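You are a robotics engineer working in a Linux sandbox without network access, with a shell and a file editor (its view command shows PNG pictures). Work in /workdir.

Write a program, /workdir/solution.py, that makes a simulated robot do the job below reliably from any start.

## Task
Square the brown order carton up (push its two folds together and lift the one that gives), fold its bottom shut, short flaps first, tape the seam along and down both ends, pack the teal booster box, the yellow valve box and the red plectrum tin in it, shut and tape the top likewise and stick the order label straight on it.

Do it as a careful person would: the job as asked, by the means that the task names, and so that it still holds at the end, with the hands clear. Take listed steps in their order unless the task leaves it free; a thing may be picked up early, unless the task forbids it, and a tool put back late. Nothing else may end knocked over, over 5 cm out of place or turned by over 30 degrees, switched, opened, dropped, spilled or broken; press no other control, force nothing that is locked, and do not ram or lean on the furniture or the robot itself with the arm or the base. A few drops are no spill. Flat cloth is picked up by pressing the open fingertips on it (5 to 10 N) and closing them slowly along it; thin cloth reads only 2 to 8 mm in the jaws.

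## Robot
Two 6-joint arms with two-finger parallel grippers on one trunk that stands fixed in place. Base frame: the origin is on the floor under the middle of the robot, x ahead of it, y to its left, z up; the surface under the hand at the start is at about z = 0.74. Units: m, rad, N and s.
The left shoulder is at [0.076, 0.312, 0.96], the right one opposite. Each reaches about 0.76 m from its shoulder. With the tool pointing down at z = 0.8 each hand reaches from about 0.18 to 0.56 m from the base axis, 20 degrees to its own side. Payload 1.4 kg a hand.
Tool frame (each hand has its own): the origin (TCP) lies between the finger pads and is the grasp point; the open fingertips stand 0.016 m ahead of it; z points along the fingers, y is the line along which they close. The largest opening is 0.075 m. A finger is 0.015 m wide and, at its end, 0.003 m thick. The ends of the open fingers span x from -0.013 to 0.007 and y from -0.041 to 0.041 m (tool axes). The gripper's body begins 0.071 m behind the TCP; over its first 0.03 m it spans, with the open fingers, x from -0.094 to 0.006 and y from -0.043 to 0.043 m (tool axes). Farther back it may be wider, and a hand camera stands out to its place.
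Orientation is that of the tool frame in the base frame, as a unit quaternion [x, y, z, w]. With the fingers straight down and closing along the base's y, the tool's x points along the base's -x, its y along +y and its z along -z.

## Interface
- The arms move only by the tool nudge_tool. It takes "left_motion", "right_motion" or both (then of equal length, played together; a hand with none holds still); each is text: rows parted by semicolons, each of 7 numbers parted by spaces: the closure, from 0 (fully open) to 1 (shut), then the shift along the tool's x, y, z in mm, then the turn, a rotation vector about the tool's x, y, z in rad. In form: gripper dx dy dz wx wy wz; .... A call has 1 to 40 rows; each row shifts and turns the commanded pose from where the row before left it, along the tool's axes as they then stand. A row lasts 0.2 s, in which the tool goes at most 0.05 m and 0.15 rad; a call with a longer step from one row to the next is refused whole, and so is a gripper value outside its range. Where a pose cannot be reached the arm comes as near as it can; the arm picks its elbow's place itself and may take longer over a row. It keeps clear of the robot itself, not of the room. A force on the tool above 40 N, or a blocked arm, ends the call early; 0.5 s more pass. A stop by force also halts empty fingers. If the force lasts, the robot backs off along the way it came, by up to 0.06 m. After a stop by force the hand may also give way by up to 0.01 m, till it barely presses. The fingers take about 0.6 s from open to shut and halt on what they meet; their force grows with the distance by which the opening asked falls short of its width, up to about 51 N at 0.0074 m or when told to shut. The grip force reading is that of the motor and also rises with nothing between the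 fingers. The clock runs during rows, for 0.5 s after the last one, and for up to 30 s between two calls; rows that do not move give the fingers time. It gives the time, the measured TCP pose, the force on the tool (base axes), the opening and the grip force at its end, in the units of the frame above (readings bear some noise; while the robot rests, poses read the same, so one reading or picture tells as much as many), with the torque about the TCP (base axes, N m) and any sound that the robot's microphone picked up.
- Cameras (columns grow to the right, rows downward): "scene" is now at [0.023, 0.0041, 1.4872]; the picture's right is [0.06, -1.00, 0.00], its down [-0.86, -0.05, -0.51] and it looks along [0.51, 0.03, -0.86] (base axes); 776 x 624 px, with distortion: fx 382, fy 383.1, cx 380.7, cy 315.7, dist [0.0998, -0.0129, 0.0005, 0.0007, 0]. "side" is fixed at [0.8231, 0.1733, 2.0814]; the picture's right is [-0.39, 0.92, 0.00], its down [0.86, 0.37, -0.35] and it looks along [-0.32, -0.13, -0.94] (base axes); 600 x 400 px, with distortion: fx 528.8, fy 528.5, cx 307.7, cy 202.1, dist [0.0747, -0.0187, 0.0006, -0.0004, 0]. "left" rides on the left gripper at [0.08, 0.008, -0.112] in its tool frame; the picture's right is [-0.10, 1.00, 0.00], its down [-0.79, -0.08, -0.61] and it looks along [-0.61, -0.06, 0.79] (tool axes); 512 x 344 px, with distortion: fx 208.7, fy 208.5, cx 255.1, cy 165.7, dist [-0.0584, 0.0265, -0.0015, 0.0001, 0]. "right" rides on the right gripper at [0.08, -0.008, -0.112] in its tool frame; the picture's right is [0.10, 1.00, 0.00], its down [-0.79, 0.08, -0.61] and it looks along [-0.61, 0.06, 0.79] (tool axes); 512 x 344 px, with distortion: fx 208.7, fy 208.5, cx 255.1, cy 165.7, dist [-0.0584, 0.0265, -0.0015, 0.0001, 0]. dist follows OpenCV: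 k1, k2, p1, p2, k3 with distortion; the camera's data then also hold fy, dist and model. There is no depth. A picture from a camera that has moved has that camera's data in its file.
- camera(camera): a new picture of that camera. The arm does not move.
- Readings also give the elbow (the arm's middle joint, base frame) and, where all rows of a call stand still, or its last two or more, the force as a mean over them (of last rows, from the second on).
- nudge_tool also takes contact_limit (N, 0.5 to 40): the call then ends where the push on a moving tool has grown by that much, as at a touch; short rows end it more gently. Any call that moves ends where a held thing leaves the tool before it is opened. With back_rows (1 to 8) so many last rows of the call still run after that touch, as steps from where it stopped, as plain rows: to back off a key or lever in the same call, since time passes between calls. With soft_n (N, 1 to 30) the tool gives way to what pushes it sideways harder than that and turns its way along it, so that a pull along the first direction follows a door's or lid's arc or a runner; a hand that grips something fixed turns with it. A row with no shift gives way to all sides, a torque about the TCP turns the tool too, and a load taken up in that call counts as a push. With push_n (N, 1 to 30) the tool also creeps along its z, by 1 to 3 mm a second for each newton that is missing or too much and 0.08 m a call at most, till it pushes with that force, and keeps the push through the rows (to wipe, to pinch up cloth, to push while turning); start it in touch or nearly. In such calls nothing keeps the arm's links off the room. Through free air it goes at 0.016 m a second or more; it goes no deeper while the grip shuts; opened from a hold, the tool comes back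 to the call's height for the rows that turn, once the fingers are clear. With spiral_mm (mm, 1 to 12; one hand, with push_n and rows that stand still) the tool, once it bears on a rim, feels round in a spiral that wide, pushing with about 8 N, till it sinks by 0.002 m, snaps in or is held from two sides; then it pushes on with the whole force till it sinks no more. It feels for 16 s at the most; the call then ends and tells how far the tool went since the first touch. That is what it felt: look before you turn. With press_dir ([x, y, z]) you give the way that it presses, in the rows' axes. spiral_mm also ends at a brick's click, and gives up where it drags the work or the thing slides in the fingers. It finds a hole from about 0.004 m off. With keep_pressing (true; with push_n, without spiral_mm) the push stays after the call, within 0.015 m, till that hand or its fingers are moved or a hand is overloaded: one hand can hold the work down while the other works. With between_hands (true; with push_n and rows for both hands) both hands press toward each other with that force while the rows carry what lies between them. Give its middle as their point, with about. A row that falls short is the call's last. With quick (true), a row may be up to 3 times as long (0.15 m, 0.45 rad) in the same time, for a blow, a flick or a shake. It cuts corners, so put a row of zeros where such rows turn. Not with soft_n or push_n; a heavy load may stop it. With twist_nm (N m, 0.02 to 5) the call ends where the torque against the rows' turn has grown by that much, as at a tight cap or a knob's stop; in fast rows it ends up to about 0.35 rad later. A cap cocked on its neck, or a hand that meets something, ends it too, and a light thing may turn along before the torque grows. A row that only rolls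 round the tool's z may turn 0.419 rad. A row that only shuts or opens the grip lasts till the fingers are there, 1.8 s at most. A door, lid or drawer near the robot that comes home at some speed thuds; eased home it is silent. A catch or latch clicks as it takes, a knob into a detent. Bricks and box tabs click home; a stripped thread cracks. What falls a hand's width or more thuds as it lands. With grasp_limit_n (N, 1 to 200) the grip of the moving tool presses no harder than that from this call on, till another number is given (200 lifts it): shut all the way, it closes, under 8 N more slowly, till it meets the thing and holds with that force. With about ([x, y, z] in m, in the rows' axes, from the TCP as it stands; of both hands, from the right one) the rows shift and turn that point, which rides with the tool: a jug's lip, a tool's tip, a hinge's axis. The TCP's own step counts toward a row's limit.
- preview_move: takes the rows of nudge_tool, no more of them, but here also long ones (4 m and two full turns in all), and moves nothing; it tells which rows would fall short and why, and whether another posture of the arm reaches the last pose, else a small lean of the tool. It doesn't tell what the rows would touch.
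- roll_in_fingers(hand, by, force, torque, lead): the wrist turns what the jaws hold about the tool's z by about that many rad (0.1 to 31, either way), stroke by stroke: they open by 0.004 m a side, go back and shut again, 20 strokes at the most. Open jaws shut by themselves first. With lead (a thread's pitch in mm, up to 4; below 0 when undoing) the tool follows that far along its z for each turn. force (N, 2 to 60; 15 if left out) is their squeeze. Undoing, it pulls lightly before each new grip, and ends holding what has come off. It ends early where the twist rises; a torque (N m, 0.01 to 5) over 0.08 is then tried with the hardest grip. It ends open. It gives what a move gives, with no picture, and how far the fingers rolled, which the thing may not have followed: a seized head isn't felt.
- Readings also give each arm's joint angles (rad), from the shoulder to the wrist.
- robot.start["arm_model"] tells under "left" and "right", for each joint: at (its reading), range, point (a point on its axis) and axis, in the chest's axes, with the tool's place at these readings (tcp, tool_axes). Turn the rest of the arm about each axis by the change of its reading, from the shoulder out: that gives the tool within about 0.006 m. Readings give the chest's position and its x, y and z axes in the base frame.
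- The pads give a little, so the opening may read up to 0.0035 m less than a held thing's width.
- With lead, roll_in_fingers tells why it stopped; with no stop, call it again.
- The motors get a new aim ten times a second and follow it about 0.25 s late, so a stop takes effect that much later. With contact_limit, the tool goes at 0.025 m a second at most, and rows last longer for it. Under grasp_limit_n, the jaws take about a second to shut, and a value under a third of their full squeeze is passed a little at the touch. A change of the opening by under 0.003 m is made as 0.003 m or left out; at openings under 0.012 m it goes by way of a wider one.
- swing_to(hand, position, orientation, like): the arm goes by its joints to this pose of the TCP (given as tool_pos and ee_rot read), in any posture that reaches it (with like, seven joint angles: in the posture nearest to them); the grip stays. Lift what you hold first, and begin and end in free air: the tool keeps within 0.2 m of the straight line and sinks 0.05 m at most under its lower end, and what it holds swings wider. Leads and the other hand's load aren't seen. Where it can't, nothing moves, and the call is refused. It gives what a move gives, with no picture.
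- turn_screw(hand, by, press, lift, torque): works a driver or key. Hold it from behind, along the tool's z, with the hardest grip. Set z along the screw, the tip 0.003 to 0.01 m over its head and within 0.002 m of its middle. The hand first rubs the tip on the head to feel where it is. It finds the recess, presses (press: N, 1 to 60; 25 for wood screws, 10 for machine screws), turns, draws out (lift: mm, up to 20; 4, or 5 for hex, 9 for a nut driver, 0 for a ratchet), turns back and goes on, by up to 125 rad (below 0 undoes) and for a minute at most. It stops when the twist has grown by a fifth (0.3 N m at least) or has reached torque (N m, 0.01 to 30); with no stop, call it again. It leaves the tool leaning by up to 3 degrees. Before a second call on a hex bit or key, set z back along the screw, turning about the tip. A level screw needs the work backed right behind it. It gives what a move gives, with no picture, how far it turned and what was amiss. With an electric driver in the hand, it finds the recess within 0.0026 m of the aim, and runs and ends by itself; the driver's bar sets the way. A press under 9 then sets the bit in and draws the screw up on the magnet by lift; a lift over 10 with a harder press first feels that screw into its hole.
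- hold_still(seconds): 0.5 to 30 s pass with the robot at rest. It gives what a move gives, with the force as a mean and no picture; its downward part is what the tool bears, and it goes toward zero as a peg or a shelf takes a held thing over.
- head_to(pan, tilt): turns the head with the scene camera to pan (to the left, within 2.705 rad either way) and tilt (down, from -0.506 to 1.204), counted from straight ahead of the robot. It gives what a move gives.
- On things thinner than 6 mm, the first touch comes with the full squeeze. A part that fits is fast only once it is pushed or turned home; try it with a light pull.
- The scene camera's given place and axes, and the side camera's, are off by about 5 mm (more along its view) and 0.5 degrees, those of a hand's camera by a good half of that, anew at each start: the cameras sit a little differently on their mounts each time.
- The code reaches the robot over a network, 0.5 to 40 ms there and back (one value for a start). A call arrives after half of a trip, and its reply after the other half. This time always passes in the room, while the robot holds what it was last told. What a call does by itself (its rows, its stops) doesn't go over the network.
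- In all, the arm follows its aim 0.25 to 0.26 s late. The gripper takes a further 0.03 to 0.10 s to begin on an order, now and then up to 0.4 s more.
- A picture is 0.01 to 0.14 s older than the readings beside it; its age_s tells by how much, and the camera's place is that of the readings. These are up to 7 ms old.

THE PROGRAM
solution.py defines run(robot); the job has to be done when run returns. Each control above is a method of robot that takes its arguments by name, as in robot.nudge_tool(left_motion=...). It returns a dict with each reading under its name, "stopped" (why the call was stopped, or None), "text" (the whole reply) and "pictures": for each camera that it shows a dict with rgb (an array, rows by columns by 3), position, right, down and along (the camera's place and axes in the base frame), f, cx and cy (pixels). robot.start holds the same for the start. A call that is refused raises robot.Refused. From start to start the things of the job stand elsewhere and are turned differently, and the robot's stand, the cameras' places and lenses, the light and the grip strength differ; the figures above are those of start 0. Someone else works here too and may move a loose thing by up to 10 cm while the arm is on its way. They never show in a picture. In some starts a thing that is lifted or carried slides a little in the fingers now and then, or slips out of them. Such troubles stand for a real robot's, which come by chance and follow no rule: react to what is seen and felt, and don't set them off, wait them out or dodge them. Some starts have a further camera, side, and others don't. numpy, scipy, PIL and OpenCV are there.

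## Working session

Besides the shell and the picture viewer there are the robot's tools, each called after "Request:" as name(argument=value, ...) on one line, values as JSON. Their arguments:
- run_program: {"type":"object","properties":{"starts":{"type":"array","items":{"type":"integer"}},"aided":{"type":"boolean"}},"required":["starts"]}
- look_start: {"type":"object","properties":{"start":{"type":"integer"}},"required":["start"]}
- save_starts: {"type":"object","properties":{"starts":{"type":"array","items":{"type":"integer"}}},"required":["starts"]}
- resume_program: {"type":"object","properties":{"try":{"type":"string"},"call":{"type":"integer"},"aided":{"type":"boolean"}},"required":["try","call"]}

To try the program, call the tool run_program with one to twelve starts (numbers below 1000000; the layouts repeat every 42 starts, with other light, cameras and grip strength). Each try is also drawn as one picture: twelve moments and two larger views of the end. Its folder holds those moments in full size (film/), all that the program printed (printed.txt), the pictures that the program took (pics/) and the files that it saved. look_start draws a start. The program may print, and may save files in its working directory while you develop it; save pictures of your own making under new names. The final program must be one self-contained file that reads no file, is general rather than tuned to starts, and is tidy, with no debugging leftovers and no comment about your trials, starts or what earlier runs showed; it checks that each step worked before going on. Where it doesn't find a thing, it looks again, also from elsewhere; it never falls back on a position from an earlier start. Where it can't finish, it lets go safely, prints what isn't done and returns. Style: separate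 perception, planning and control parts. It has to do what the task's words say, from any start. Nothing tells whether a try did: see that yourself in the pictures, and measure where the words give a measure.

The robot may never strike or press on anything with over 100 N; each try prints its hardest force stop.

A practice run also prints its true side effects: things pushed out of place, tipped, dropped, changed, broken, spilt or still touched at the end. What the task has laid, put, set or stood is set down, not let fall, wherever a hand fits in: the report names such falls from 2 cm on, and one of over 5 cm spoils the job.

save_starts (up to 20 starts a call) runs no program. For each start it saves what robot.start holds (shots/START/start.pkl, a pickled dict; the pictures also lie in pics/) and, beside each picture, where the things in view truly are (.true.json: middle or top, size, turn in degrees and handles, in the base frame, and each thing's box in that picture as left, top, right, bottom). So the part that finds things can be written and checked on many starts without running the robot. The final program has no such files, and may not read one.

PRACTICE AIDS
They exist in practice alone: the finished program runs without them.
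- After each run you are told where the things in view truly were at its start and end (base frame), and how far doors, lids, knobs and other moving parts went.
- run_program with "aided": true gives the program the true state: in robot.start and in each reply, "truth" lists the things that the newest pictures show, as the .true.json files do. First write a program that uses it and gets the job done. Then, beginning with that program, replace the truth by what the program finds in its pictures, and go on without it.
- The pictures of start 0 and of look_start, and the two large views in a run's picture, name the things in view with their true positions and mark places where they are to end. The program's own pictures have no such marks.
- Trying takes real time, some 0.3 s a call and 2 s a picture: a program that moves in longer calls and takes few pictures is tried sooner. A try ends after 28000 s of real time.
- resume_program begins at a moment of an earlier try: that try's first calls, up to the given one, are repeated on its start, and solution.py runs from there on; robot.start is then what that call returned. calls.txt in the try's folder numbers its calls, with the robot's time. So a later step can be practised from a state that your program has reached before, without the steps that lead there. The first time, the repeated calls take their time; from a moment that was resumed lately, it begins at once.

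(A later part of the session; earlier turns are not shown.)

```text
truly, parts that move: brown order carton back bottom flap turns from 90 (shut) to 0 (open) degrees: 0 at the start, 0 to 0 on the way, 0 at the end; brown order carton front bottom flap turns from 90 (shut) to 0 (open) degrees: 0 at the start, 0 to 0.1 on the way, 0.1 at the end; brown order carton back wall turns from 90 (shut) to 0 (open) degrees: 178 at the start, 178 to 178 on the way, 178 at the end; brown order carton left bottom flap turns from 90 (shut) to 0 (open) degrees: 0 at the start, 0 to 0 on the way, 0 at the end; brown order carton left wall turns from 90 (shut) to 0 (open) degrees: 2 at the start, 2 to 2 on the way, 2 at the end; brown order carton left top flap turns from 90 (shut) to 0 (open) degrees: 0 at the start, 0 to 0 on the way, 0 at the end; brown order carton back top flap turns from 90 (shut) to 0 (open) degrees: 0 at the start, 0 to 0 on the way, 0 at the end; brown order carton front top flap turns from 90 (shut) to 0 (open) degrees: 0 at the start, 0 to 0.1 on the way, 0.1 at the end
1:    RETRY 73.9 the flat carton does not open
1:    RETRY 120.2 stopped in row 4 (left hand): the force on the tool passed its limit at 40 N (the readings are from after the stop); the commanded pose is now the measured one
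1:    RETRY 171.6 the flat carton does not open
1: FAILED 1:squaring the carton up the flat carton does not open

start 3: the program ran to its end; ended at 168 s after 122 calls; force stops 0; side effects: none; picture: runs/080_start3/film.png
truly, at the start (base frame, m): brown order carton middle [0.385, 0.058, 0.742], turned -97.0 degrees; teal booster box middle [0.318, 0.26, 0.765], turned -21.0 degrees; brown order carton inside top [0.34, 0.063, 0.818], turned -97.0 degrees; yellow valve box middle [0.348, 0.337, 0.764], turned -21.0 degrees; red plectrum tin middle [0.378, 0.413, 0.755], turned -21.0 degrees; order label middle [0.618, -0.114, 0.815], turned -111.0 degrees; brown order carton back bottom flap middle [0.279, -0.081, 0.751], turned to 0.0 degrees (shut 90.0, open 0.0); brown order carton back wall middle [0.367, -0.091, 0.751], turned to 178.0 degrees (shut 90.0, open 0.0); brown order carton front bottom flap middle [0.296, 0.068, 0.742], turned to 0.0 degrees (shut 90.0, open 0.0); brown order carton left bottom flap middle [0.304, 0.102, 0.748], turned to 0.0 degrees (shut 90.0, open 0.0); brown order carton left wall middle [0.389, 0.093, 0.748], turned to 2.0 degrees (shut 90.0, open 0.0); order tray middle [0.348, 0.336, 0.746], turned -21.0 degrees; brown order carton back top flap middle [0.456, -0.101, 0.751], turned to 0.0 degrees (shut 90.0, open 0.0); brown order carton front top flap middle [0.473, 0.048, 0.742], turned to 0.0 degrees (shut 90.0, open 0.0); brown order carton left top flap middle [0.473, 0.083, 0.748], turned to 0.0 degrees (shut 90.0, open 0.0); red tape gun middle [0.446, -0.3, 0.769], turned 0.0 degrees
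truly, at the end (base frame, m): brown order carton middle [0.375, 0.0, 0.742], turned -95.0 degrees; teal booster box middle [0.318, 0.26, 0.765], turned -21.0 degrees; brown order carton inside top [0.33, 0.004, 0.818], turned -95.0 degrees; yellow valve box middle [0.348, 0.337, 0.764], turned -21.0 degrees; red plectrum tin middle [0.378, 0.413, 0.755], turned -21.0 degrees; order label middle [0.618, -0.114, 0.815], turned -111.0 degrees; cress seedling middle [0.2, -0.62, 0.913], turned 80.0 degrees; order tray middle [0.348, 0.336, 0.746], turned -21.0 degrees; heated propagator warmth selector middle [0.4, -0.721, 0.894], turned to 0.0 degrees (shut 0.0, open 150.0); kitchen scale tare button middle [0.494, 0.645, 0.899], slid to -0.0 (shut 0.0, open 0.002); brown order carton left bottom flap middle [0.3, 0.122, 0.819], turned to 0.0 degrees (shut 90.0, open 0.0); red tape gun middle [0.446, -0.3, 0.769], turned 0.0 degrees; heated propagator lamp switch middle [0.48, -0.714, 0.885], turned to -0.0 degrees (shut 0.0, open 48.0); brown order carton right bottom flap middle [0.281, -0.101, 0.819], turned to -0.0 degrees (shut 90.0, open 0.0); brown order carton left wall middle [0.385, 0.115, 0.819], turned to 92.1 degrees (shut 90.0, open 0.0); brown order carton right wall middle [0.365, -0.108, 0.819], turned to 92.1 degrees (shut 90.0, open 0.0)
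truly, parts that move: brown order carton back bottom flap turns from 90 (shut) to 0 (open) degrees: 0 at the start, 0 to 0 on the way, 0 at the end; brown order carton back wall turns from 90 (shut) to 0 (open) degrees: 178 at the start, 45 to 178 on the way, 87.9 at the end; brown order carton front bottom flap turns from 90 (shut) to 0 (open) degrees: 0 at the start, 0 to 0.1 on the way, 0.1 at the end; brown order carton left bottom flap turns from 90 (shut) to 0 (open) degrees: 0 at the start, 0 to 0 on the way, 0 at the end; brown order carton left wall turns from 90 (shut) to 0 (open) degrees: 2 at the start, 2 to 135 on the way, 92.1 at the end; brown order carton back top flap turns from 90 (shut) to 0 (open) degrees: 0 at the start, 0 to 0 on the way, 0 at the end; brown order carton front top flap turns from 90 (shut) to 0 (open) degrees: 0 at the start, 0 to 0 on the way, 0 at the end; brown order carton left top flap turns from 90 (shut) to 0 (open) degrees: 0 at the start, 0 to 1.5 on the way, 1.2 at the end
2:    RETRY 99.3 the hand missed the flap
2:    RETRY 128.3 the hand missed the flap
2:    RETRY 158.2 the hand missed the flap
2: FAILED 2:standing the carton on end the hand missed the flap

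start 4: the program ran to its end; ended at 699 s after 633 calls; force stops 0; side effects: none; picture: runs/080_start4/film.png
truly, at the start (base frame, m): brown order carton middle [0.437, -0.125, 0.742], turned -111.0 degrees; teal booster box middle [0.583, 0.112, 0.765], turned 76.0 degrees; brown order carton inside top [0.395, -0.109, 0.818], turned -111.0 degrees; yellow valve box middle [0.503, 0.132, 0.764], turned 76.0 degrees; red plectrum tin middle [0.424, 0.153, 0.755], turned 76.0 degrees; order label middle [0.681, -0.318, 0.815], turned -55.0 degrees; brown order carton back bottom flap middle [0.299, -0.233, 0.751], turned to 0.0 degrees (shut 90.0, open 0.0); brown order carton front bottom flap middle [0.354, -0.093, 0.742], turned to 0.0 degrees (shut 90.0, open 0.0); brown order carton left bottom flap middle [0.37, -0.062, 0.748], turned to 0.0 degrees (shut 90.0, open 0.0); brown order carton back wall middle [0.382, -0.265, 0.751], turned to 178.0 degrees (shut 90.0, open 0.0); brown order carton left wall middle [0.449, -0.093, 0.748], turned to 2.0 degrees (shut 90.0, open 0.0); kitchen scale tare button middle [0.544, 0.445, 0.899], slid to -0.0 (shut 0.0, open 0.002); brown order carton back top flap middle [0.465, -0.297, 0.751], turned to 0.0 degrees (shut 90.0, open 0.0); brown order carton front top flap middle [0.519, -0.157, 0.742], turned to 0.0 degrees (shut 90.0, open 0.0); brown order carton left top flap middle [0.529, -0.123, 0.748], turned to 0.0 degrees (shut 90.0, open 0.0); kitchen scale middle [0.63, 0.5, 0.889], turned -90.0 degrees
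truly, at the end (base frame, m): brown order carton middle [0.377, -0.116, 0.866], turned -36.0 degrees; teal booster box middle [0.583, 0.112, 0.765], turned 76.0 degrees; brown order carton inside top [0.422, -0.054, 0.911], turned -36.0 degrees; yellow valve box middle [0.503, 0.132, 0.764], turned 76.0 degrees; red plectrum tin middle [0.424, 0.153, 0.755], turned 76.0 degrees; order label middle [0.681, -0.318, 0.815], turned -55.0 degrees; kitchen scale tare button middle [0.544, 0.445, 0.899], slid to -0.0 (shut 0.0, open 0.002); red tape gun middle [0.498, -0.502, 0.769], turned 42.0 degrees; brown order carton front bottom flap middle [0.395, -0.091, 0.94], turned to 53.3 degrees (shut 90.0, open 0.0); cress seedling middle [0.25, -0.82, 0.913], turned 80.0 degrees; brown order carton front top flap middle [0.377, -0.115, 0.778], turned to 0.9 degrees (shut 90.0, open 0.0); kitchen scale middle [0.63, 0.5, 0.889], turned -90.0 degrees; brown order carton right bottom flap middle [0.486, -0.098, 0.908], turned to 98.4 degrees (shut 90.0, open 0.0)
truly, parts that move: brown order carton back bottom flap turns from 90 (shut) to 0 (open) degrees: 0 at the start, -20.1 to 90.5 on the way, 53.1 at the end; brown order carton front bottom flap turns from 90 (shut) to 0 (open) degrees: 0 at the start, -3 to 90.4 on the way, 53.3 at the end; brown order carton left bottom flap turns from 90 (shut) to 0 (open) degrees: 0 at the start, 0 to 156.7 on the way, 94 at the end; brown order carton back wall turns from 90 (shut) to 0 (open) degrees: 178 at the start, 45 to 178 on the way, 92.6 at the end; brown order carton left wall turns from 90 (shut) to 0 (open) degrees: 2 at the start, 2 to 135 on the way, 87.4 at the end; kitchen scale tare button slides from 0 (shut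) to 2 (open) mm: -0 at the start, -0 to -0 on the way, -0 at the end; brown order carton back top flap turns from 90 (shut) to 0 (open) degrees: 0 at the start, -1.1 to 2.9 on the way, -0.1 at the end; brown order carton front top flap turns from 90 (shut) to 0 (open) degrees: 0 at the start, -0.9 to 11.1 on the way, 0.9 at the end
1:    RETRY 96.2 the flat carton does not open
1:    RETRY 141.0 the flat carton does not open
5:    RETRY 490.0 the tape gun is stuck
5:    RETRY 578.9 the tape gun is stuck
5:    RETRY 667.4 the tape gun is stuck
5: FAILED 5:taping the bottom the tape gun is stuck

start 7: the program ran to its end; ended at 635 s after 547 calls; force stops 0; side effects: none; picture: runs/080_start7/film.png
truly, at the start (base frame, m): brown order carton middle [0.36, 0.031, 0.742], turned -100.0 degrees; teal booster box middle [0.353, 0.25, 0.765], turned -90.0 degrees; brown order carton inside top [0.316, 0.038, 0.818], turned -100.0 degrees; yellow valve box middle [0.436, 0.25, 0.764], turned -90.0 degrees; red plectrum tin middle [0.518, 0.25, 0.755], turned -90.0 degrees; order label middle [0.625, -0.191, 0.815], turned -72.0 degrees; brown order carton back bottom flap middle [0.248, -0.102, 0.751], turned to 0.0 degrees (shut 90.0, open 0.0); brown order carton back wall middle [0.335, -0.117, 0.751], turned to 178.0 degrees (shut 90.0, open 0.0); brown order carton front bottom flap middle [0.273, 0.046, 0.742], turned to 0.0 degrees (shut 90.0, open 0.0); brown order carton left bottom flap middle [0.282, 0.079, 0.748], turned to 0.0 degrees (shut 90.0, open 0.0); brown order carton left wall middle [0.366, 0.065, 0.748], turned to 2.0 degrees (shut 90.0, open 0.0); brown order carton back top flap middle [0.423, -0.132, 0.751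], turned to 0.0 degrees (shut 90.0, open 0.0); brown order carton front top flap middle [0.448, 0.016, 0.742], turned to 0.0 degrees (shut 90.0, open 0.0); order tray middle [0.435, 0.25, 0.746], turned -90.0 degrees; brown order carton left top flap middle [0.45, 0.051, 0.748], turned to 0.0 degrees (shut 90.0, open 0.0); kitchen scale tare button middle [0.494, 0.545, 0.899], slid to -0.0 (shut 0.0, open 0.002)
truly, at the end (base frame, m): brown order carton middle [0.387, -0.073, 0.866], turned -48.0 degrees; teal booster box middle [0.353, 0.25, 0.765], turned -90.0 degrees; brown order carton inside top [0.445, -0.022, 0.911], turned -48.0 degrees; yellow valve box middle [0.436, 0.25, 0.764], turned -90.0 degrees; red plectrum tin middle [0.518, 0.25, 0.755], turned -90.0 degrees; order label middle [0.625, -0.191, 0.815], turned -72.0 degrees; cress seedling middle [0.2, -0.72, 0.913], turned 80.0 degrees; kitchen scale tare button middle [0.494, 0.545, 0.899], slid to -0.0 (shut 0.0, open 0.002); red tape gun middle [0.473, -0.397, 0.769], turned 47.0 degrees; order tray middle [0.435, 0.25, 0.746], turned -90.0 degrees; kitchen scale middle [0.58, 0.6, 0.889], turned -90.0 degrees; brown order carton left wall middle [0.373, 0.059, 0.866], turned to 87.4 degrees (shut 90.0, open 0.0)
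truly, parts that move: brown order carton back bottom flap turns from 90 (shut) to 0 (open) degrees: 0 at the start, -9.4 to 90.4 on the way, 90.3 at the end; brown order carton back wall turns from 90 (shut) to 0 (open) degrees: 178 at the start, 45 to 178 on the way, 92.6 at the end; brown order carton front bottom flap turns from 90 (shut) to 0 (open) degrees: 0 at the start, -2 to 90.6 on the way, 90.4 at the end; brown order carton left bottom flap turns from 90 (shut) to 0 (open) degrees: 0 at the start, 0 to 163.5 on the way, 98 at the end; brown order carton left wall turns from 90 (shut) to 0 (open) degrees: 2 at the start, 2 to 135 on the way, 87.4 at the end; brown order carton back top flap turns from 90 (shut) to 0 (open) degrees: 0 at the start, -0.8 to 1.7 on the way, 0.2 at the end; brown order carton front top flap turns from 90 (shut) to 0 (open) degrees: 0 at the start, -1 to 6.6 on the way, 0.4 at the end; brown order carton left top flap turns from 90 (shut) to 0 (open) degrees: 0 at the start, 0 to 5.2 on the way, 0.9 at the end
5:    RETRY 395.1 the tape gun is stuck
5:    RETRY 501.8 the tape gun is stuck
5:    RETRY 599.9 the tape gun is stuck
5: FAILED 5:taping the bottom the tape gun is stuck

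start 10: the program ran to its end; ended at 856 s after 807 calls; force stops 0; side effects: teal booster box was let fall 2 cm into its place; picture: runs/080_start10/film.png
truly, at the start (base frame, m): brown order carton middle [0.471, -0.12, 0.742], turned -85.0 degrees; teal booster box middle [0.568, 0.137, 0.765], turned 92.0 degrees; brown order carton inside top [0.427, -0.124, 0.818], turned -85.0 degrees; yellow valve box middle [0.485, 0.134, 0.764], turned 92.0 degrees; red plectrum tin middle [0.403, 0.131, 0.755], turned 92.0 degrees; order label middle [0.732, -0.306, 0.815], turned -68.0 degrees; brown order carton back bottom flap middle [0.396, -0.277, 0.751], turned to 0.0 degrees (shut 90.0, open 0.0); brown order carton front bottom flap middle [0.383, -0.128, 0.742], turned to 0.0 degrees (shut 90.0, open 0.0); brown order carton left bottom flap middle [0.384, -0.093, 0.748], turned to 0.0 degrees (shut 90.0, open 0.0); brown order carton back wall middle [0.485, -0.269, 0.751], turned to 178.0 degrees (shut 90.0, open 0.0); brown order carton left wall middle [0.468, -0.085, 0.748], turned to 2.0 degrees (shut 90.0, open 0.0); kitchen scale tare button middle [0.594, 0.445, 0.899], slid to -0.0 (shut 0.0, open 0.002); brown order carton back top flap middle [0.573, -0.262, 0.751], turned to 0.0 degrees (shut 90.0, open 0.0); brown order carton front top flap middle [0.56, -0.112, 0.742], turned to 0.0 degrees (shut 90.0, open 0.0); brown order carton left top flap middle [0.553, -0.078, 0.748], turned to 0.0 degrees (shut 90.0, open 0.0); red tape gun middle [0.558, -0.48, 0.769], turned -1.0 degrees
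truly, at the end (base frame, m): brown order carton middle [0.401, -0.14, 0.792], turned 170.0 degrees; teal booster box middle [0.385, -0.027, 0.768], turned -13.0 degrees; brown order carton inside top [0.415, -0.064, 0.748], turned 170.0 degrees; yellow valve box middle [0.456, 0.111, 0.764], turned 92.0 degrees; red plectrum tin middle [0.403, 0.131, 0.755], turned 92.0 degrees; order label middle [0.732, -0.306, 0.815], turned -68.0 degrees; brown order carton front top flap middle [0.401, -0.14, 0.881], turned to -0.6 degrees (shut 90.0, open 0.0); kitchen scale tare button middle [0.594, 0.445, 0.899], slid to -0.0 (shut 0.0, open 0.002); cress seedling middle [0.3, -0.82, 0.913], turned 80.0 degrees; red tape gun middle [0.535, -0.477, 0.769], turned 42.0 degrees; brown order carton right top flap middle [0.302, -0.044, 0.877], turned to 1.3 degrees (shut 90.0, open 0.0)
truly, parts that move: brown order carton back bottom flap turns from 90 (shut) to 0 (open) degrees: 0 at the start, -1.8 to 90.6 on the way, 90.3 at the end; brown order carton front bottom flap turns from 90 (shut) to 0 (open) degrees: 0 at the start, -1.8 to 90.4 on the way, 90.3 at the end; brown order carton left bottom flap turns from 90 (shut) to 0 (open) degrees: 0 at the start, 0 to 156.3 on the way, 92 at the end; brown order carton back wall turns from 90 (shut) to 0 (open) degrees: 178 at the start, 45 to 178 on the way, 92.6 at the end; brown order carton left wall turns from 90 (shut) to 0 (open) degrees: 2 at the start, 2 to 135 on the way, 87.4 at the end; kitchen scale tare button slides from 0 (shut) to 2 (open) mm: -0 at the start, -0 to -0 on the way, -0 at the end; brown order carton back top flap turns from 90 (shut) to 0 (open) degrees: 0 at the start, -0.9 to 3 on the way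, -0.7 at the end; brown order carton front top flap turns from 90 (shut) to 0 (open) degrees: 0 at the start, -1.8 to 8.9 on the way, -0.6 at the end
1:    RETRY 69.9 the flat carton does not open
1:    RETRY 112.7 the flat carton does not open
5:    RETRY 553.3 the tape tore
7:    RETRY 788.1 the teal booster box is not in the carton
7:    > item FAILED the teal booster box is not to be seen []
7:    RETRY 804.5 the teal booster box is not to be seen
7:    > item FAILED the teal booster box is not to be seen []
7:    RETRY 836.7 the teal booster box is not to be seen
7: FAILED 7:packing the teal booster box the teal booster box is not to be seen

start 11: the program ran to its end; ended at 184 s after 134 calls; force stops 0; side effects: none; picture: runs/080_start11/film.png
truly, at the start (base frame, m): brown order carton middle [0.331, -0.045, 0.742], turned -95.0 degrees; teal booster box middle [0.303, 0.25, 0.765], turned -90.0 degrees; brown order carton inside top [0.287, -0.041, 0.818], turned -95.0 degrees; yellow valve box middle [0.386, 0.25, 0.764], turned -90.0 degrees; red plectrum tin middle [0.468, 0.25, 0.755], turned -90.0 degrees; order label middle [0.527, -0.242, 0.815], turned -105.0 degrees; brown order carton left wall middle [0.334, -0.01, 0.748], turned to 2.0 degrees (shut 90.0, open 0.0); kitchen scale tare button middle [0.444, 0.545, 0.899], slid to -0.0 (shut 0.0, open 0.002); brown order carton front bottom flap middle [0.242, -0.037, 0.742], turned to 0.0 degrees (shut 90.0, open 0.0); brown order carton left bottom flap middle [0.249, -0.003, 0.748], turned to 0.0 degrees (shut 90.0, open 0.0); brown order carton back wall middle [0.319, -0.194, 0.751], turned to 178.0 degrees (shut 90.0, open 0.0); brown order carton front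 top flap middle [0.42, -0.052, 0.742], turned to 0.0 degrees (shut 90.0, open 0.0); brown order carton left top flap middle [0.419, -0.017, 0.748], turned to 0.0 degrees (shut 90.0, open 0.0); brown order carton back bottom flap middle [0.23, -0.187, 0.751], turned to 0.0 degrees (shut 90.0, open 0.0); brown order carton back top flap middle [0.407, -0.201, 0.751], turned to 0.0 degrees (shut 90.0, open 0.0); kitchen scale middle [0.53, 0.6, 0.889], turned -90.0 degrees
truly, at the end (base frame, m): brown order carton middle [0.397, -0.033, 0.742], turned -101.0 degrees; teal booster box middle [0.303, 0.25, 0.765], turned -90.0 degrees; brown order carton inside top [0.353, -0.025, 0.818], turned -101.0 degrees; yellow valve box middle [0.386, 0.25, 0.764], turned -90.0 degrees; red plectrum tin middle [0.468, 0.25, 0.755], turned -90.0 degrees; order label middle [0.527, -0.242, 0.815], turned -105.0 degrees; kitchen scale tare button middle [0.444, 0.545, 0.899], slid to -0.0 (shut 0.0, open 0.002); cress seedling middle [0.15, -0.72, 0.913], turned 80.0 degrees; red tape gun middle [0.399, -0.402, 0.769], turned 0.0 degrees; kitchen scale middle [0.53, 0.6, 0.889], turned -90.0 degrees; order tray middle [0.385, 0.25, 0.746], turned -90.0 degrees; brown order carton right bottom flap middle [0.293, -0.125, 0.819], turned to -0.0 degrees (shut 90.0, open 0.0); brown order carton right wall middle [0.376, -0.141, 0.819], turned to 91.3 degrees (shut 90.0, open 0.0); heated propagator warmth selector middle [0.35, -0.821, 0.894], turned to 0.0 degrees (shut 0.0, open 150.0); brown order carton right top flap middle [0.46, -0.158, 0.819], turned to -0.0 degrees (shut 90.0, open 0.0); brown order carton left bottom flap middle [0.335, 0.094, 0.819], turned to 0.0 degrees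 (shut 90.0, open 0.0)
truly, parts that move: brown order carton left wall turns from 90 (shut) to 0 (open) degrees: 2 at the start, 2 to 135 on the way, 91.3 at the end; kitchen scale tare button slides from 0 (shut) to 2 (open) mm: -0 at the start, -0 to -0 on the way, -0 at the end; brown order carton front bottom flap turns from 90 (shut) to 0 (open) degrees: 0 at the start, 0 to 0.5 on the way, 0.5 at the end; brown order carton left bottom flap turns from 90 (shut) to 0 (open) degrees: 0 at the start, 0 to 0 on the way, 0 at the end; brown order carton back wall turns from 90 (shut) to 0 (open) degrees: 178 at the start, 45 to 178 on the way, 88.7 at the end; brown order carton front top flap turns from 90 (shut) to 0 (open) degrees: 0 at the start, 0 to 0 on the way, 0 at the end; brown order carton left top flap turns from 90 (shut) to 0 (open) degrees: 0 at the start, 0 to 6.1 on the way, 1.1 at the end; brown order carton back bottom flap turns from 90 (shut) to 0 (open) degrees: 0 at the start, -0.4 to 0 on the way, -0.4 at the end
2:    RETRY 117.2 the hand missed the flap
2:    RETRY 145.8 the hand missed the flap
2:    RETRY 174.8 the hand missed the flap
2: FAILED 2:standing the carton on end the hand missed the flap

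start 17: the program ran to its end; ended at 718 s after 618 calls; force stops 3, the hardest at 48 N; side effects: none; picture: runs/080_start17/film.png
truly, at the start (base frame, m): brown order carton middle [0.381, 0.087, 0.742], turned -98.0 degrees; teal booster box middle [0.244, 0.318, 0.765], turned -94.0 degrees; brown order carton inside top [0.337, 0.093, 0.818], turned -98.0 degrees; yellow valve box middle [0.327, 0.313, 0.764], turned -94.0 degrees; red plectrum tin middle [0.409, 0.308, 0.755], turned -94.0 degrees; order label middle [0.598, -0.185, 0.815], turned -65.0 degrees; brown order carton back bottom flap middle [0.272, -0.049, 0.751], turned to 0.0 degrees (shut 90.0, open 0.0); order tray middle [0.326, 0.313, 0.746], turned -94.0 degrees; brown order carton back wall middle [0.36, -0.061, 0.751], turned to 178.0 degrees (shut 90.0, open 0.0); brown order carton left bottom flap middle [0.301, 0.133, 0.748], turned to 0.0 degrees (shut 90.0, open 0.0); brown order carton front bottom flap middle [0.293, 0.099, 0.742], turned to 0.0 degrees (shut 90.0, open 0.0); brown order carton left wall middle [0.386, 0.122, 0.748], turned to 2.0 degrees (shut 90.0, open 0.0); brown order carton back top flap middle [0.448, -0.074, 0.751], turned to 0.0 degrees (shut 90.0, open 0.0); brown order carton front top flap middle [0.469, 0.075, 0.742], turned to 0.0 degrees (shut 90.0, open 0.0); brown order carton left top flap middle [0.47, 0.11, 0.748], turned to 0.0 degrees (shut 90.0, open 0.0); kitchen scale tare button middle [0.444, 0.595, 0.899], slid to -0.0 (shut 0.0, open 0.002)
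truly, at the end (base frame, m): brown order carton middle [0.37, 0.024, 0.792], turned 167.0 degrees; teal booster box middle [0.372, 0.134, 0.767], turned -13.0 degrees; brown order carton inside top [0.387, 0.098, 0.748], turned 167.0 degrees; yellow valve box middle [0.355, 0.301, 0.764], turned -93.0 degrees; red plectrum tin middle [0.409, 0.308, 0.755], turned -94.0 degrees; order label middle [0.598, -0.185, 0.815], turned -65.0 degrees; cress seedling middle [0.15, -0.67, 0.913], turned 80.0 degrees; kitchen scale tare button middle [0.444, 0.595, 0.899], slid to -0.0 (shut 0.0, open 0.002); order tray middle [0.326, 0.313, 0.746], turned -94.0 degrees; red tape gun middle [0.415, -0.365, 0.769], turned 40.0 degrees; brown order carton right top flap middle [0.275, 0.124, 0.877], turned to -0.8 degrees (shut 90.0, open 0.0); brown order carton back top flap middle [0.398, 0.166, 0.88], turned to 12.6 degrees (shut 90.0, open 0.0); heated propagator warmth selector middle [0.35, -0.771, 0.894], turned to 0.0 degrees (shut 0.0, open 150.0); brown order carton back wall middle [0.4, 0.174, 0.792], turned to 92.0 degrees (shut 90.0, open 0.0); brown order carton right wall middle [0.276, 0.124, 0.792], turned to 88.0 degrees (shut 90.0, open 0.0); kitchen scale middle [0.53, 0.65, 0.889], turned -90.0 degrees
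truly, parts that move: brown order carton back bottom flap turns from 90 (shut) to 0 (open) degrees: 0 at the start, -1.7 to 90.8 on the way, 90.1 at the end; brown order carton back wall turns from 90 (shut) to 0 (open) degrees: 178 at the start, 45 to 178 on the way, 92 at the end; brown order carton left bottom flap turns from 90 (shut) to 0 (open) degrees: 0 at the start, 0 to 160 on the way, 92.8 at the end; brown order carton front bottom flap turns from 90 (shut) to 0 (open) degrees: 0 at the start, 0 to 90.5 on the way, 90.2 at the end; brown order carton left wall turns from 90 (shut) to 0 (open) degrees: 2 at the start, 2 to 135 on the way, 88 at the end; brown order carton back top flap turns from 90 (shut) to 0 (open) degrees: 0 at the start, -0.9 to 29.5 on the way, 12.6 at the end; brown order carton front top flap turns from 90 (shut) to 0 (open) degrees: 0 at the start, -2.3 to 6.8 on the way, 1.3 at the end; brown order carton left top flap turns from 90 (shut) to 0 (open) degrees: 0 at the start, 0 to 2.9 on the way, 0.9 at the end
6:    RETRY 512.8 the carton did not swing round
8:    RETRY 642.1 stopped in row 6 (left hand): the force on the tool passed its limit at 46 N (the readings are from after the stop); the commanded pose is now the measured one
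8:    RETRY 674.0 stopped in row 5 (left hand): the force on the tool passed its limit at 47 N (the readings are from after the stop); the commanded pose is now the measured one
8:    RETRY 706.0 stopped in row 4 (left hand): the force on the tool passed its limit at 48 N (the readings are from after the stop); the commanded pose is now the measured one
8: FAILED 8:packing the yellow valve box stopped in row 4 (left hand): the force on the tool passed its limit at 48 N (the readings are from after the stop); the commanded pose is now the measured one

start 20: the program ran to its end; ended at 702 s after 610 calls; force stops 3, the hardest at 40 N; side effects: none; picture: runs/080_start20/film.png
truly, at the start (base frame, m): brown order carton middle [0.361, 0.001, 0.742], turned -89.0 degrees; teal booster box middle [0.365, 0.31, 0.765], turned -96.0 degrees; brown order carton inside top [0.316, 0.0, 0.818], turned -89.0 degrees; yellow valve box middle [0.448, 0.302, 0.764], turned -96.0 degrees; red plectrum tin middle [0.53, 0.294, 0.755], turned -96.0 degrees; order label middle [0.636, -0.255, 0.815], turned -94.0 degrees; brown order carton back wall middle [0.364, -0.149, 0.751], turned to 178.0 degrees (shut 90.0, open 0.0); brown order carton back bottom flap middle [0.275, -0.15, 0.751], turned to 0.0 degrees (shut 90.0, open 0.0); brown order carton front bottom flap middle [0.272, -0.001, 0.742], turned to 0.0 degrees (shut 90.0, open 0.0); brown order carton left wall middle [0.36, 0.036, 0.748], turned to 2.0 degrees (shut 90.0, open 0.0); brown order carton left bottom flap middle [0.275, 0.035, 0.748], turned to 0.0 degrees (shut 90.0, open 0.0); brown order carton back top flap middle [0.453, -0.147, 0.751], turned to 0.0 degrees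 (shut 90.0, open 0.0); brown order carton front top flap middle [0.449, 0.003, 0.742], turned to 0.0 degrees (shut 90.0, open 0.0); brown order carton left top flap middle [0.445, 0.038, 0.748], turned to 0.0 degrees (shut 90.0, open 0.0); kitchen scale tare button middle [0.494, 0.545, 0.899], slid to -0.0 (shut 0.0, open 0.002); kitchen scale middle [0.58, 0.6, 0.889], turned -90.0 degrees
truly, at the end (base frame, m): brown order carton middle [0.398, -0.032, 0.792], turned 154.0 degrees; teal booster box middle [0.433, 0.075, 0.773], turned -27.0 degrees; brown order carton inside top [0.431, 0.037, 0.748], turned 154.0 degrees; yellow valve box middle [0.422, 0.318, 0.764], turned -97.0 degrees; red plectrum tin middle [0.53, 0.294, 0.755], turned -96.0 degrees; order label middle [0.636, -0.255, 0.815], turned -94.0 degrees; cress seedling middle [0.2, -0.72, 0.913], turned 80.0 degrees; kitchen scale tare button middle [0.494, 0.545, 0.899], slid to -0.0 (shut 0.0, open 0.002); red tape gun middle [0.468, -0.423, 0.769], turned 38.0 degrees; order tray middle [0.447, 0.302, 0.746], turned -96.0 degrees; brown order carton right top flap middle [0.33, 0.085, 0.877], turned to -0.0 degrees (shut 90.0, open 0.0); kitchen scale middle [0.58, 0.6, 0.889], turned -90.0 degrees; brown order carton back top flap middle [0.465, 0.106, 0.881], turned to -0.5 degrees (shut 90.0, open 0.0); brown order carton right wall middle [0.33, 0.085, 0.792], turned to 90.0 degrees (shut 90.0, open 0.0)
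truly, parts that move: brown order carton back wall turns from 90 (shut) to 0 (open) degrees: 178 at the start, 45 to 178 on the way, 90 at the end; brown order carton back bottom flap turns from 90 (shut) to 0 (open) degrees: 0 at the start, -18 to 90.9 on the way, 90.6 at the end; brown order carton front bottom flap turns from 90 (shut) to 0 (open) degrees: 0 at the start, 0 to 90.9 on the way, 90.6 at the end; brown order carton left wall turns from 90 (shut) to 0 (open) degrees: 2 at the start, 2 to 135 on the way, 90 at the end; brown order carton left bottom flap turns from 90 (shut) to 0 (open) degrees: 0 at the start, 0 to 162.5 on the way, 94 at the end; brown order carton back top flap turns from 90 (shut) to 0 (open) degrees: 0 at the start, -0.5 to 1.8 on the way, -0.5 at the end; brown order carton front top flap turns from 90 (shut) to 0 (open) degrees: 0 at the start, -1.2 to 6.7 on the way, 0.1 at the end; brown order carton left top flap turns from 90 (shut) to 0 (open) degrees: 0 at the start, 0 to 1.5 on the way, 1 at the end
5:    RETRY 382.3 the tape gun is stuck
8:    RETRY 644.5 stopped in row 3 (left hand): the force on the tool passed its limit at 40 N (the readings are from after the stop); the commanded pose is now the measured one
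8:    RETRY 669.8 stopped in row 7 (left hand): the force on the tool passed its limit at 40 N (the readings are from after the stop); the commanded pose is now the measured one
8:    RETRY 693.6 stopped in row 7 (left hand): the force on the tool passed its limit at 40 N (the readings are from after the stop); the commanded pose is now the measured one
8: FAILED 8:packing the yellow valve box stopped in row 7 (left hand): the force on the tool passed its limit at 40 N (the readings are from after the stop); the commanded pose is now the measured one

start 31: the program ran to its end; ended at 468 s after 397 calls; force stops 0; side effects: none; picture: runs/080_start31/film.png
truly, at the start (base frame, m): brown order carton middle [0.515, 0.04, 0.742], turned -90.0 degrees; teal booster box middle [0.416, 0.326, 0.765], turned -92.0 degrees; brown order carton inside top [0.47, 0.04, 0.818], turned -90.0 degrees; yellow valve box middle [0.499, 0.324, 0.764], turned -92.0 degrees; red plectrum tin middle [0.581, 0.322, 0.755], turned -92.0 degrees; order label middle [0.719, -0.2, 0.815], turned -90.0 degrees; brown order carton back bottom flap middle [0.426, -0.11, 0.751], turned to 0.0 degrees (shut 90.0, open 0.0); brown order carton right bottom flap middle [0.43, -0.145, 0.744], turned to -0.0 degrees (shut 90.0, open 0.0); brown order carton front bottom flap middle [0.426, 0.04, 0.742], turned to 0.0 degrees (shut 90.0, open 0.0); brown order carton left bottom flap middle [0.43, 0.075, 0.748], turned to 0.0 degrees (shut 90.0, open 0.0); brown order carton back wall middle [0.515, -0.11, 0.751], turned to 178.0 degrees (shut 90.0, open 0.0); brown order carton right wall middle [0.515, -0.145, 0.744], turned to 2.0 degrees (shut 90.0, open 0.0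); brown order carton left wall middle [0.515, 0.075, 0.748], turned to 2.0 degrees (shut 90.0, open 0.0); brown order carton back top flap middle [0.604, -0.11, 0.751], turned to 0.0 degrees (shut 90.0, open 0.0); brown order carton right top flap middle [0.6, -0.145, 0.744], turned to -0.0 degrees (shut 90.0, open 0.0); brown order carton front top flap middle [0.604, 0.04, 0.742], turned to 0.0 degrees (shut 90.0, open 0.0)
truly, at the end (base frame, m): brown order carton middle [0.335, -0.163, 0.866], turned -40.0 degrees; teal booster box middle [0.416, 0.326, 0.765], turned -92.0 degrees; brown order carton inside top [0.385, -0.104, 0.911], turned -40.0 degrees; yellow valve box middle [0.499, 0.324, 0.764], turned -92.0 degrees; red plectrum tin middle [0.581, 0.322, 0.755], turned -92.0 degrees; order label middle [0.719, -0.2, 0.815], turned -90.0 degrees; cress seedling middle [0.3, -0.67, 0.913], turned 80.0 degrees; moisture meter middle [-0.031, -0.668, 0.873], turned 170.0 degrees; brown order carton front bottom flap middle [0.355, -0.14, 0.94], turned to 53.1 degrees (shut 90.0, open 0.0); brown order carton right bottom flap middle [0.445, -0.153, 0.914], turned to 88.8 degrees (shut 90.0, open 0.0); brown order carton front top flap middle [0.336, -0.162, 0.778], turned to 1.9 degrees (shut 90.0, open 0.0); brown order carton right wall middle [0.473, -0.179, 0.866], turned to 87.4 degrees (shut 90.0, open 0.0); order tray middle [0.498, 0.324, 0.746], turned -92.0 degrees; kitchen scale tare button middle [0.594, 0.595, 0.899], slid to -0.0 (shut 0.0, open 0.002); brown order carton left bottom flap middle [0.33, -0.06, 0.909], turned to 95.7 degrees (shut 90.0, open 0.0); heated propagator warmth selector middle [0.5, -0.771, 0.894], turned to 0.0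 degrees (shut 0.0, open 150.0)
truly, parts that move: brown order carton back bottom flap turns from 90 (shut) to 0 (open) degrees: 0 at the start, -6.9 to 9.7 on the way, 1.5 at the end; brown order carton right bottom flap turns from 90 (shut) to 0 (open) degrees: -0 at the start, -0 to 148.6 on the way, 88.8 at the end; brown order carton front bottom flap turns from 90 (shut) to 0 (open) degrees: 0 at the start, -1.4 to 90.5 on the way, 53.1 at the end; brown order carton left bottom flap turns from 90 (shut) to 0 (open) degrees: 0 at the start, 0 to 160.5 on the way, 95.7 at the end; brown order carton back wall turns from 90 (shut) to 0 (open) degrees: 178 at the start, 45 to 178 on the way, 92.6 at the end; brown order carton right wall turns from 90 (shut) to 0 (open) degrees: 2 at the start, 2 to 135 on the way, 87.4 at the end; brown order carton left wall turns from 90 (shut) to 0 (open) degrees: 2 at the start, 2 to 135 on the way, 87.4 at the end; brown order carton back top flap turns from 90 (shut) to 0 (open) degrees: 0 at the start, -0.4 to 2.7 on the way, -0.3 at the end
1:    RETRY 60.7 the flat carton does not open
4:    RETRY 279.5 a long flap did not stay folded
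4:    RETRY 355.8 a long flap did not stay folded
4:    RETRY 460.2 a long flap is stuck
4: FAILED 4:folding the long flaps of the bottom a long flap is stuck

start 41: the program ran to its end; ended at 649 s after 546 calls; force stops 0; side effects: none; picture: runs/080_start41/film.png
truly, at the start (base frame, m): brown order carton middle [0.53, 0.091, 0.742], turned -96.0 degrees; teal booster box middle [0.47, 0.311, 0.765], turned -60.0 degrees; brown order carton inside top [0.485, 0.095, 0.818], turned -96.0 degrees; yellow valve box middle [0.542, 0.351, 0.764], turned -60.0 degrees; red plectrum tin middle [0.613, 0.392, 0.755], turned -60.0 degrees; order label middle [0.762, -0.123, 0.815], turned -105.0 degrees; brown order carton back bottom flap middle [0.425, -0.049, 0.751], turned to 0.0 degrees (shut 90.0, open 0.0); brown order carton right bottom flap middle [0.425, -0.084, 0.744], turned to -0.0 degrees (shut 90.0, open 0.0); brown order carton left bottom flap middle [0.449, 0.135, 0.748], turned to 0.0 degrees (shut 90.0, open 0.0); brown order carton front bottom flap middle [0.442, 0.1, 0.742], turned to 0.0 degrees (shut 90.0, open 0.0); brown order carton back wall middle [0.514, -0.058, 0.751], turned to 178.0 degrees (shut 90.0, open 0.0); order tray middle [0.541, 0.351, 0.746], turned -61.0 degrees; brown order carton left wall middle [0.534, 0.126, 0.748], turned to 2.0 degrees (shut 90.0, open 0.0); brown order carton back top flap middle [0.602, -0.068, 0.751], turned to 0.0 degrees (shut 90.0, open 0.0); brown order carton left top flap middle [0.618, 0.116, 0.748], turned to 0.0 degrees (shut 90.0, open 0.0); brown order carton front top flap middle [0.618, 0.081, 0.742], turned to 0.0 degrees (shut 90.0, open 0.0)
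truly, at the end (base frame, m): brown order carton middle [0.444, -0.037, 0.792], turned 162.0 degrees; teal booster box middle [0.463, 0.071, 0.768], turned -17.0 degrees; brown order carton inside top [0.467, 0.036, 0.748], turned 162.0 degrees; yellow valve box middle [0.414, 0.007, 0.767], turned 168.0 degrees; red plectrum tin middle [0.613, 0.392, 0.755], turned -60.0 degrees; order label middle [0.762, -0.123, 0.815], turned -105.0 degrees; cress seedling middle [0.35, -0.62, 0.913], turned 80.0 degrees; moisture meter middle [0.019, -0.618, 0.873], turned 170.0 degrees; brown order carton right top flap middle [0.359, 0.07, 0.877], turned to -1.3 degrees (shut 90.0, open 0.0); order tray middle [0.541, 0.351, 0.746], turned -60.0 degrees; heated propagator warmth selector middle [0.55, -0.721, 0.894], turned to 0.0 degrees (shut 0.0, open 150.0); brown order carton back top flap middle [0.488, 0.11, 0.881], turned to 0.4 degrees (shut 90.0, open 0.0)
truly, parts that move: brown order carton back bottom flap turns from 90 (shut) to 0 (open) degrees: 0 at the start, -7.5 to 90.4 on the way, 90.2 at the end; brown order carton right bottom flap turns from 90 (shut) to 0 (open) degrees: -0 at the start, -0 to 151.7 on the way, 89.9 at the end; brown order carton left bottom flap turns from 90 (shut) to 0 (open) degrees: 0 at the start, 0 to 152.4 on the way, 89.9 at the end; brown order carton front bottom flap turns from 90 (shut) to 0 (open) degrees: 0 at the start, -1.6 to 90.4 on the way, 90.2 at the end; brown order carton back wall turns from 90 (shut) to 0 (open) degrees: 178 at the start, 45 to 178 on the way, 90.7 at the end; brown order carton left wall turns from 90 (shut) to 0 (open) degrees: 2 at the start, 2 to 135 on the way, 89.3 at the end; brown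 order carton back top flap turns from 90 (shut) to 0 (open) degrees: 0 at the start, -0.6 to 3.7 on the way, 0.4 at the end; brown order carton left top flap turns from 90 (shut) to 0 (open) degrees: 0 at the start, 0 to 1.9 on the way, 1 at the end
8:    RETRY 585.4 the yellow valve box is not in the carton
8:    > item FAILED the yellow valve box is not to be seen []
8:    RETRY 600.9 the yellow valve box is not to be seen
8:    > item FAILED the yellow valve box is not to be seen []
8:    RETRY 630.6 the yellow valve box is not to be seen
8: FAILED 8:packing the yellow valve box the yellow valve box is not to be seen
```

```bash
cd /workdir; ls runs | tail -13
```

```text
079_start21
080_start0
080_start1
080_start10
080_start11
080_start17
080_start2
080_start20
080_start3
080_start31
080_start4
080_start41
080_start7
```

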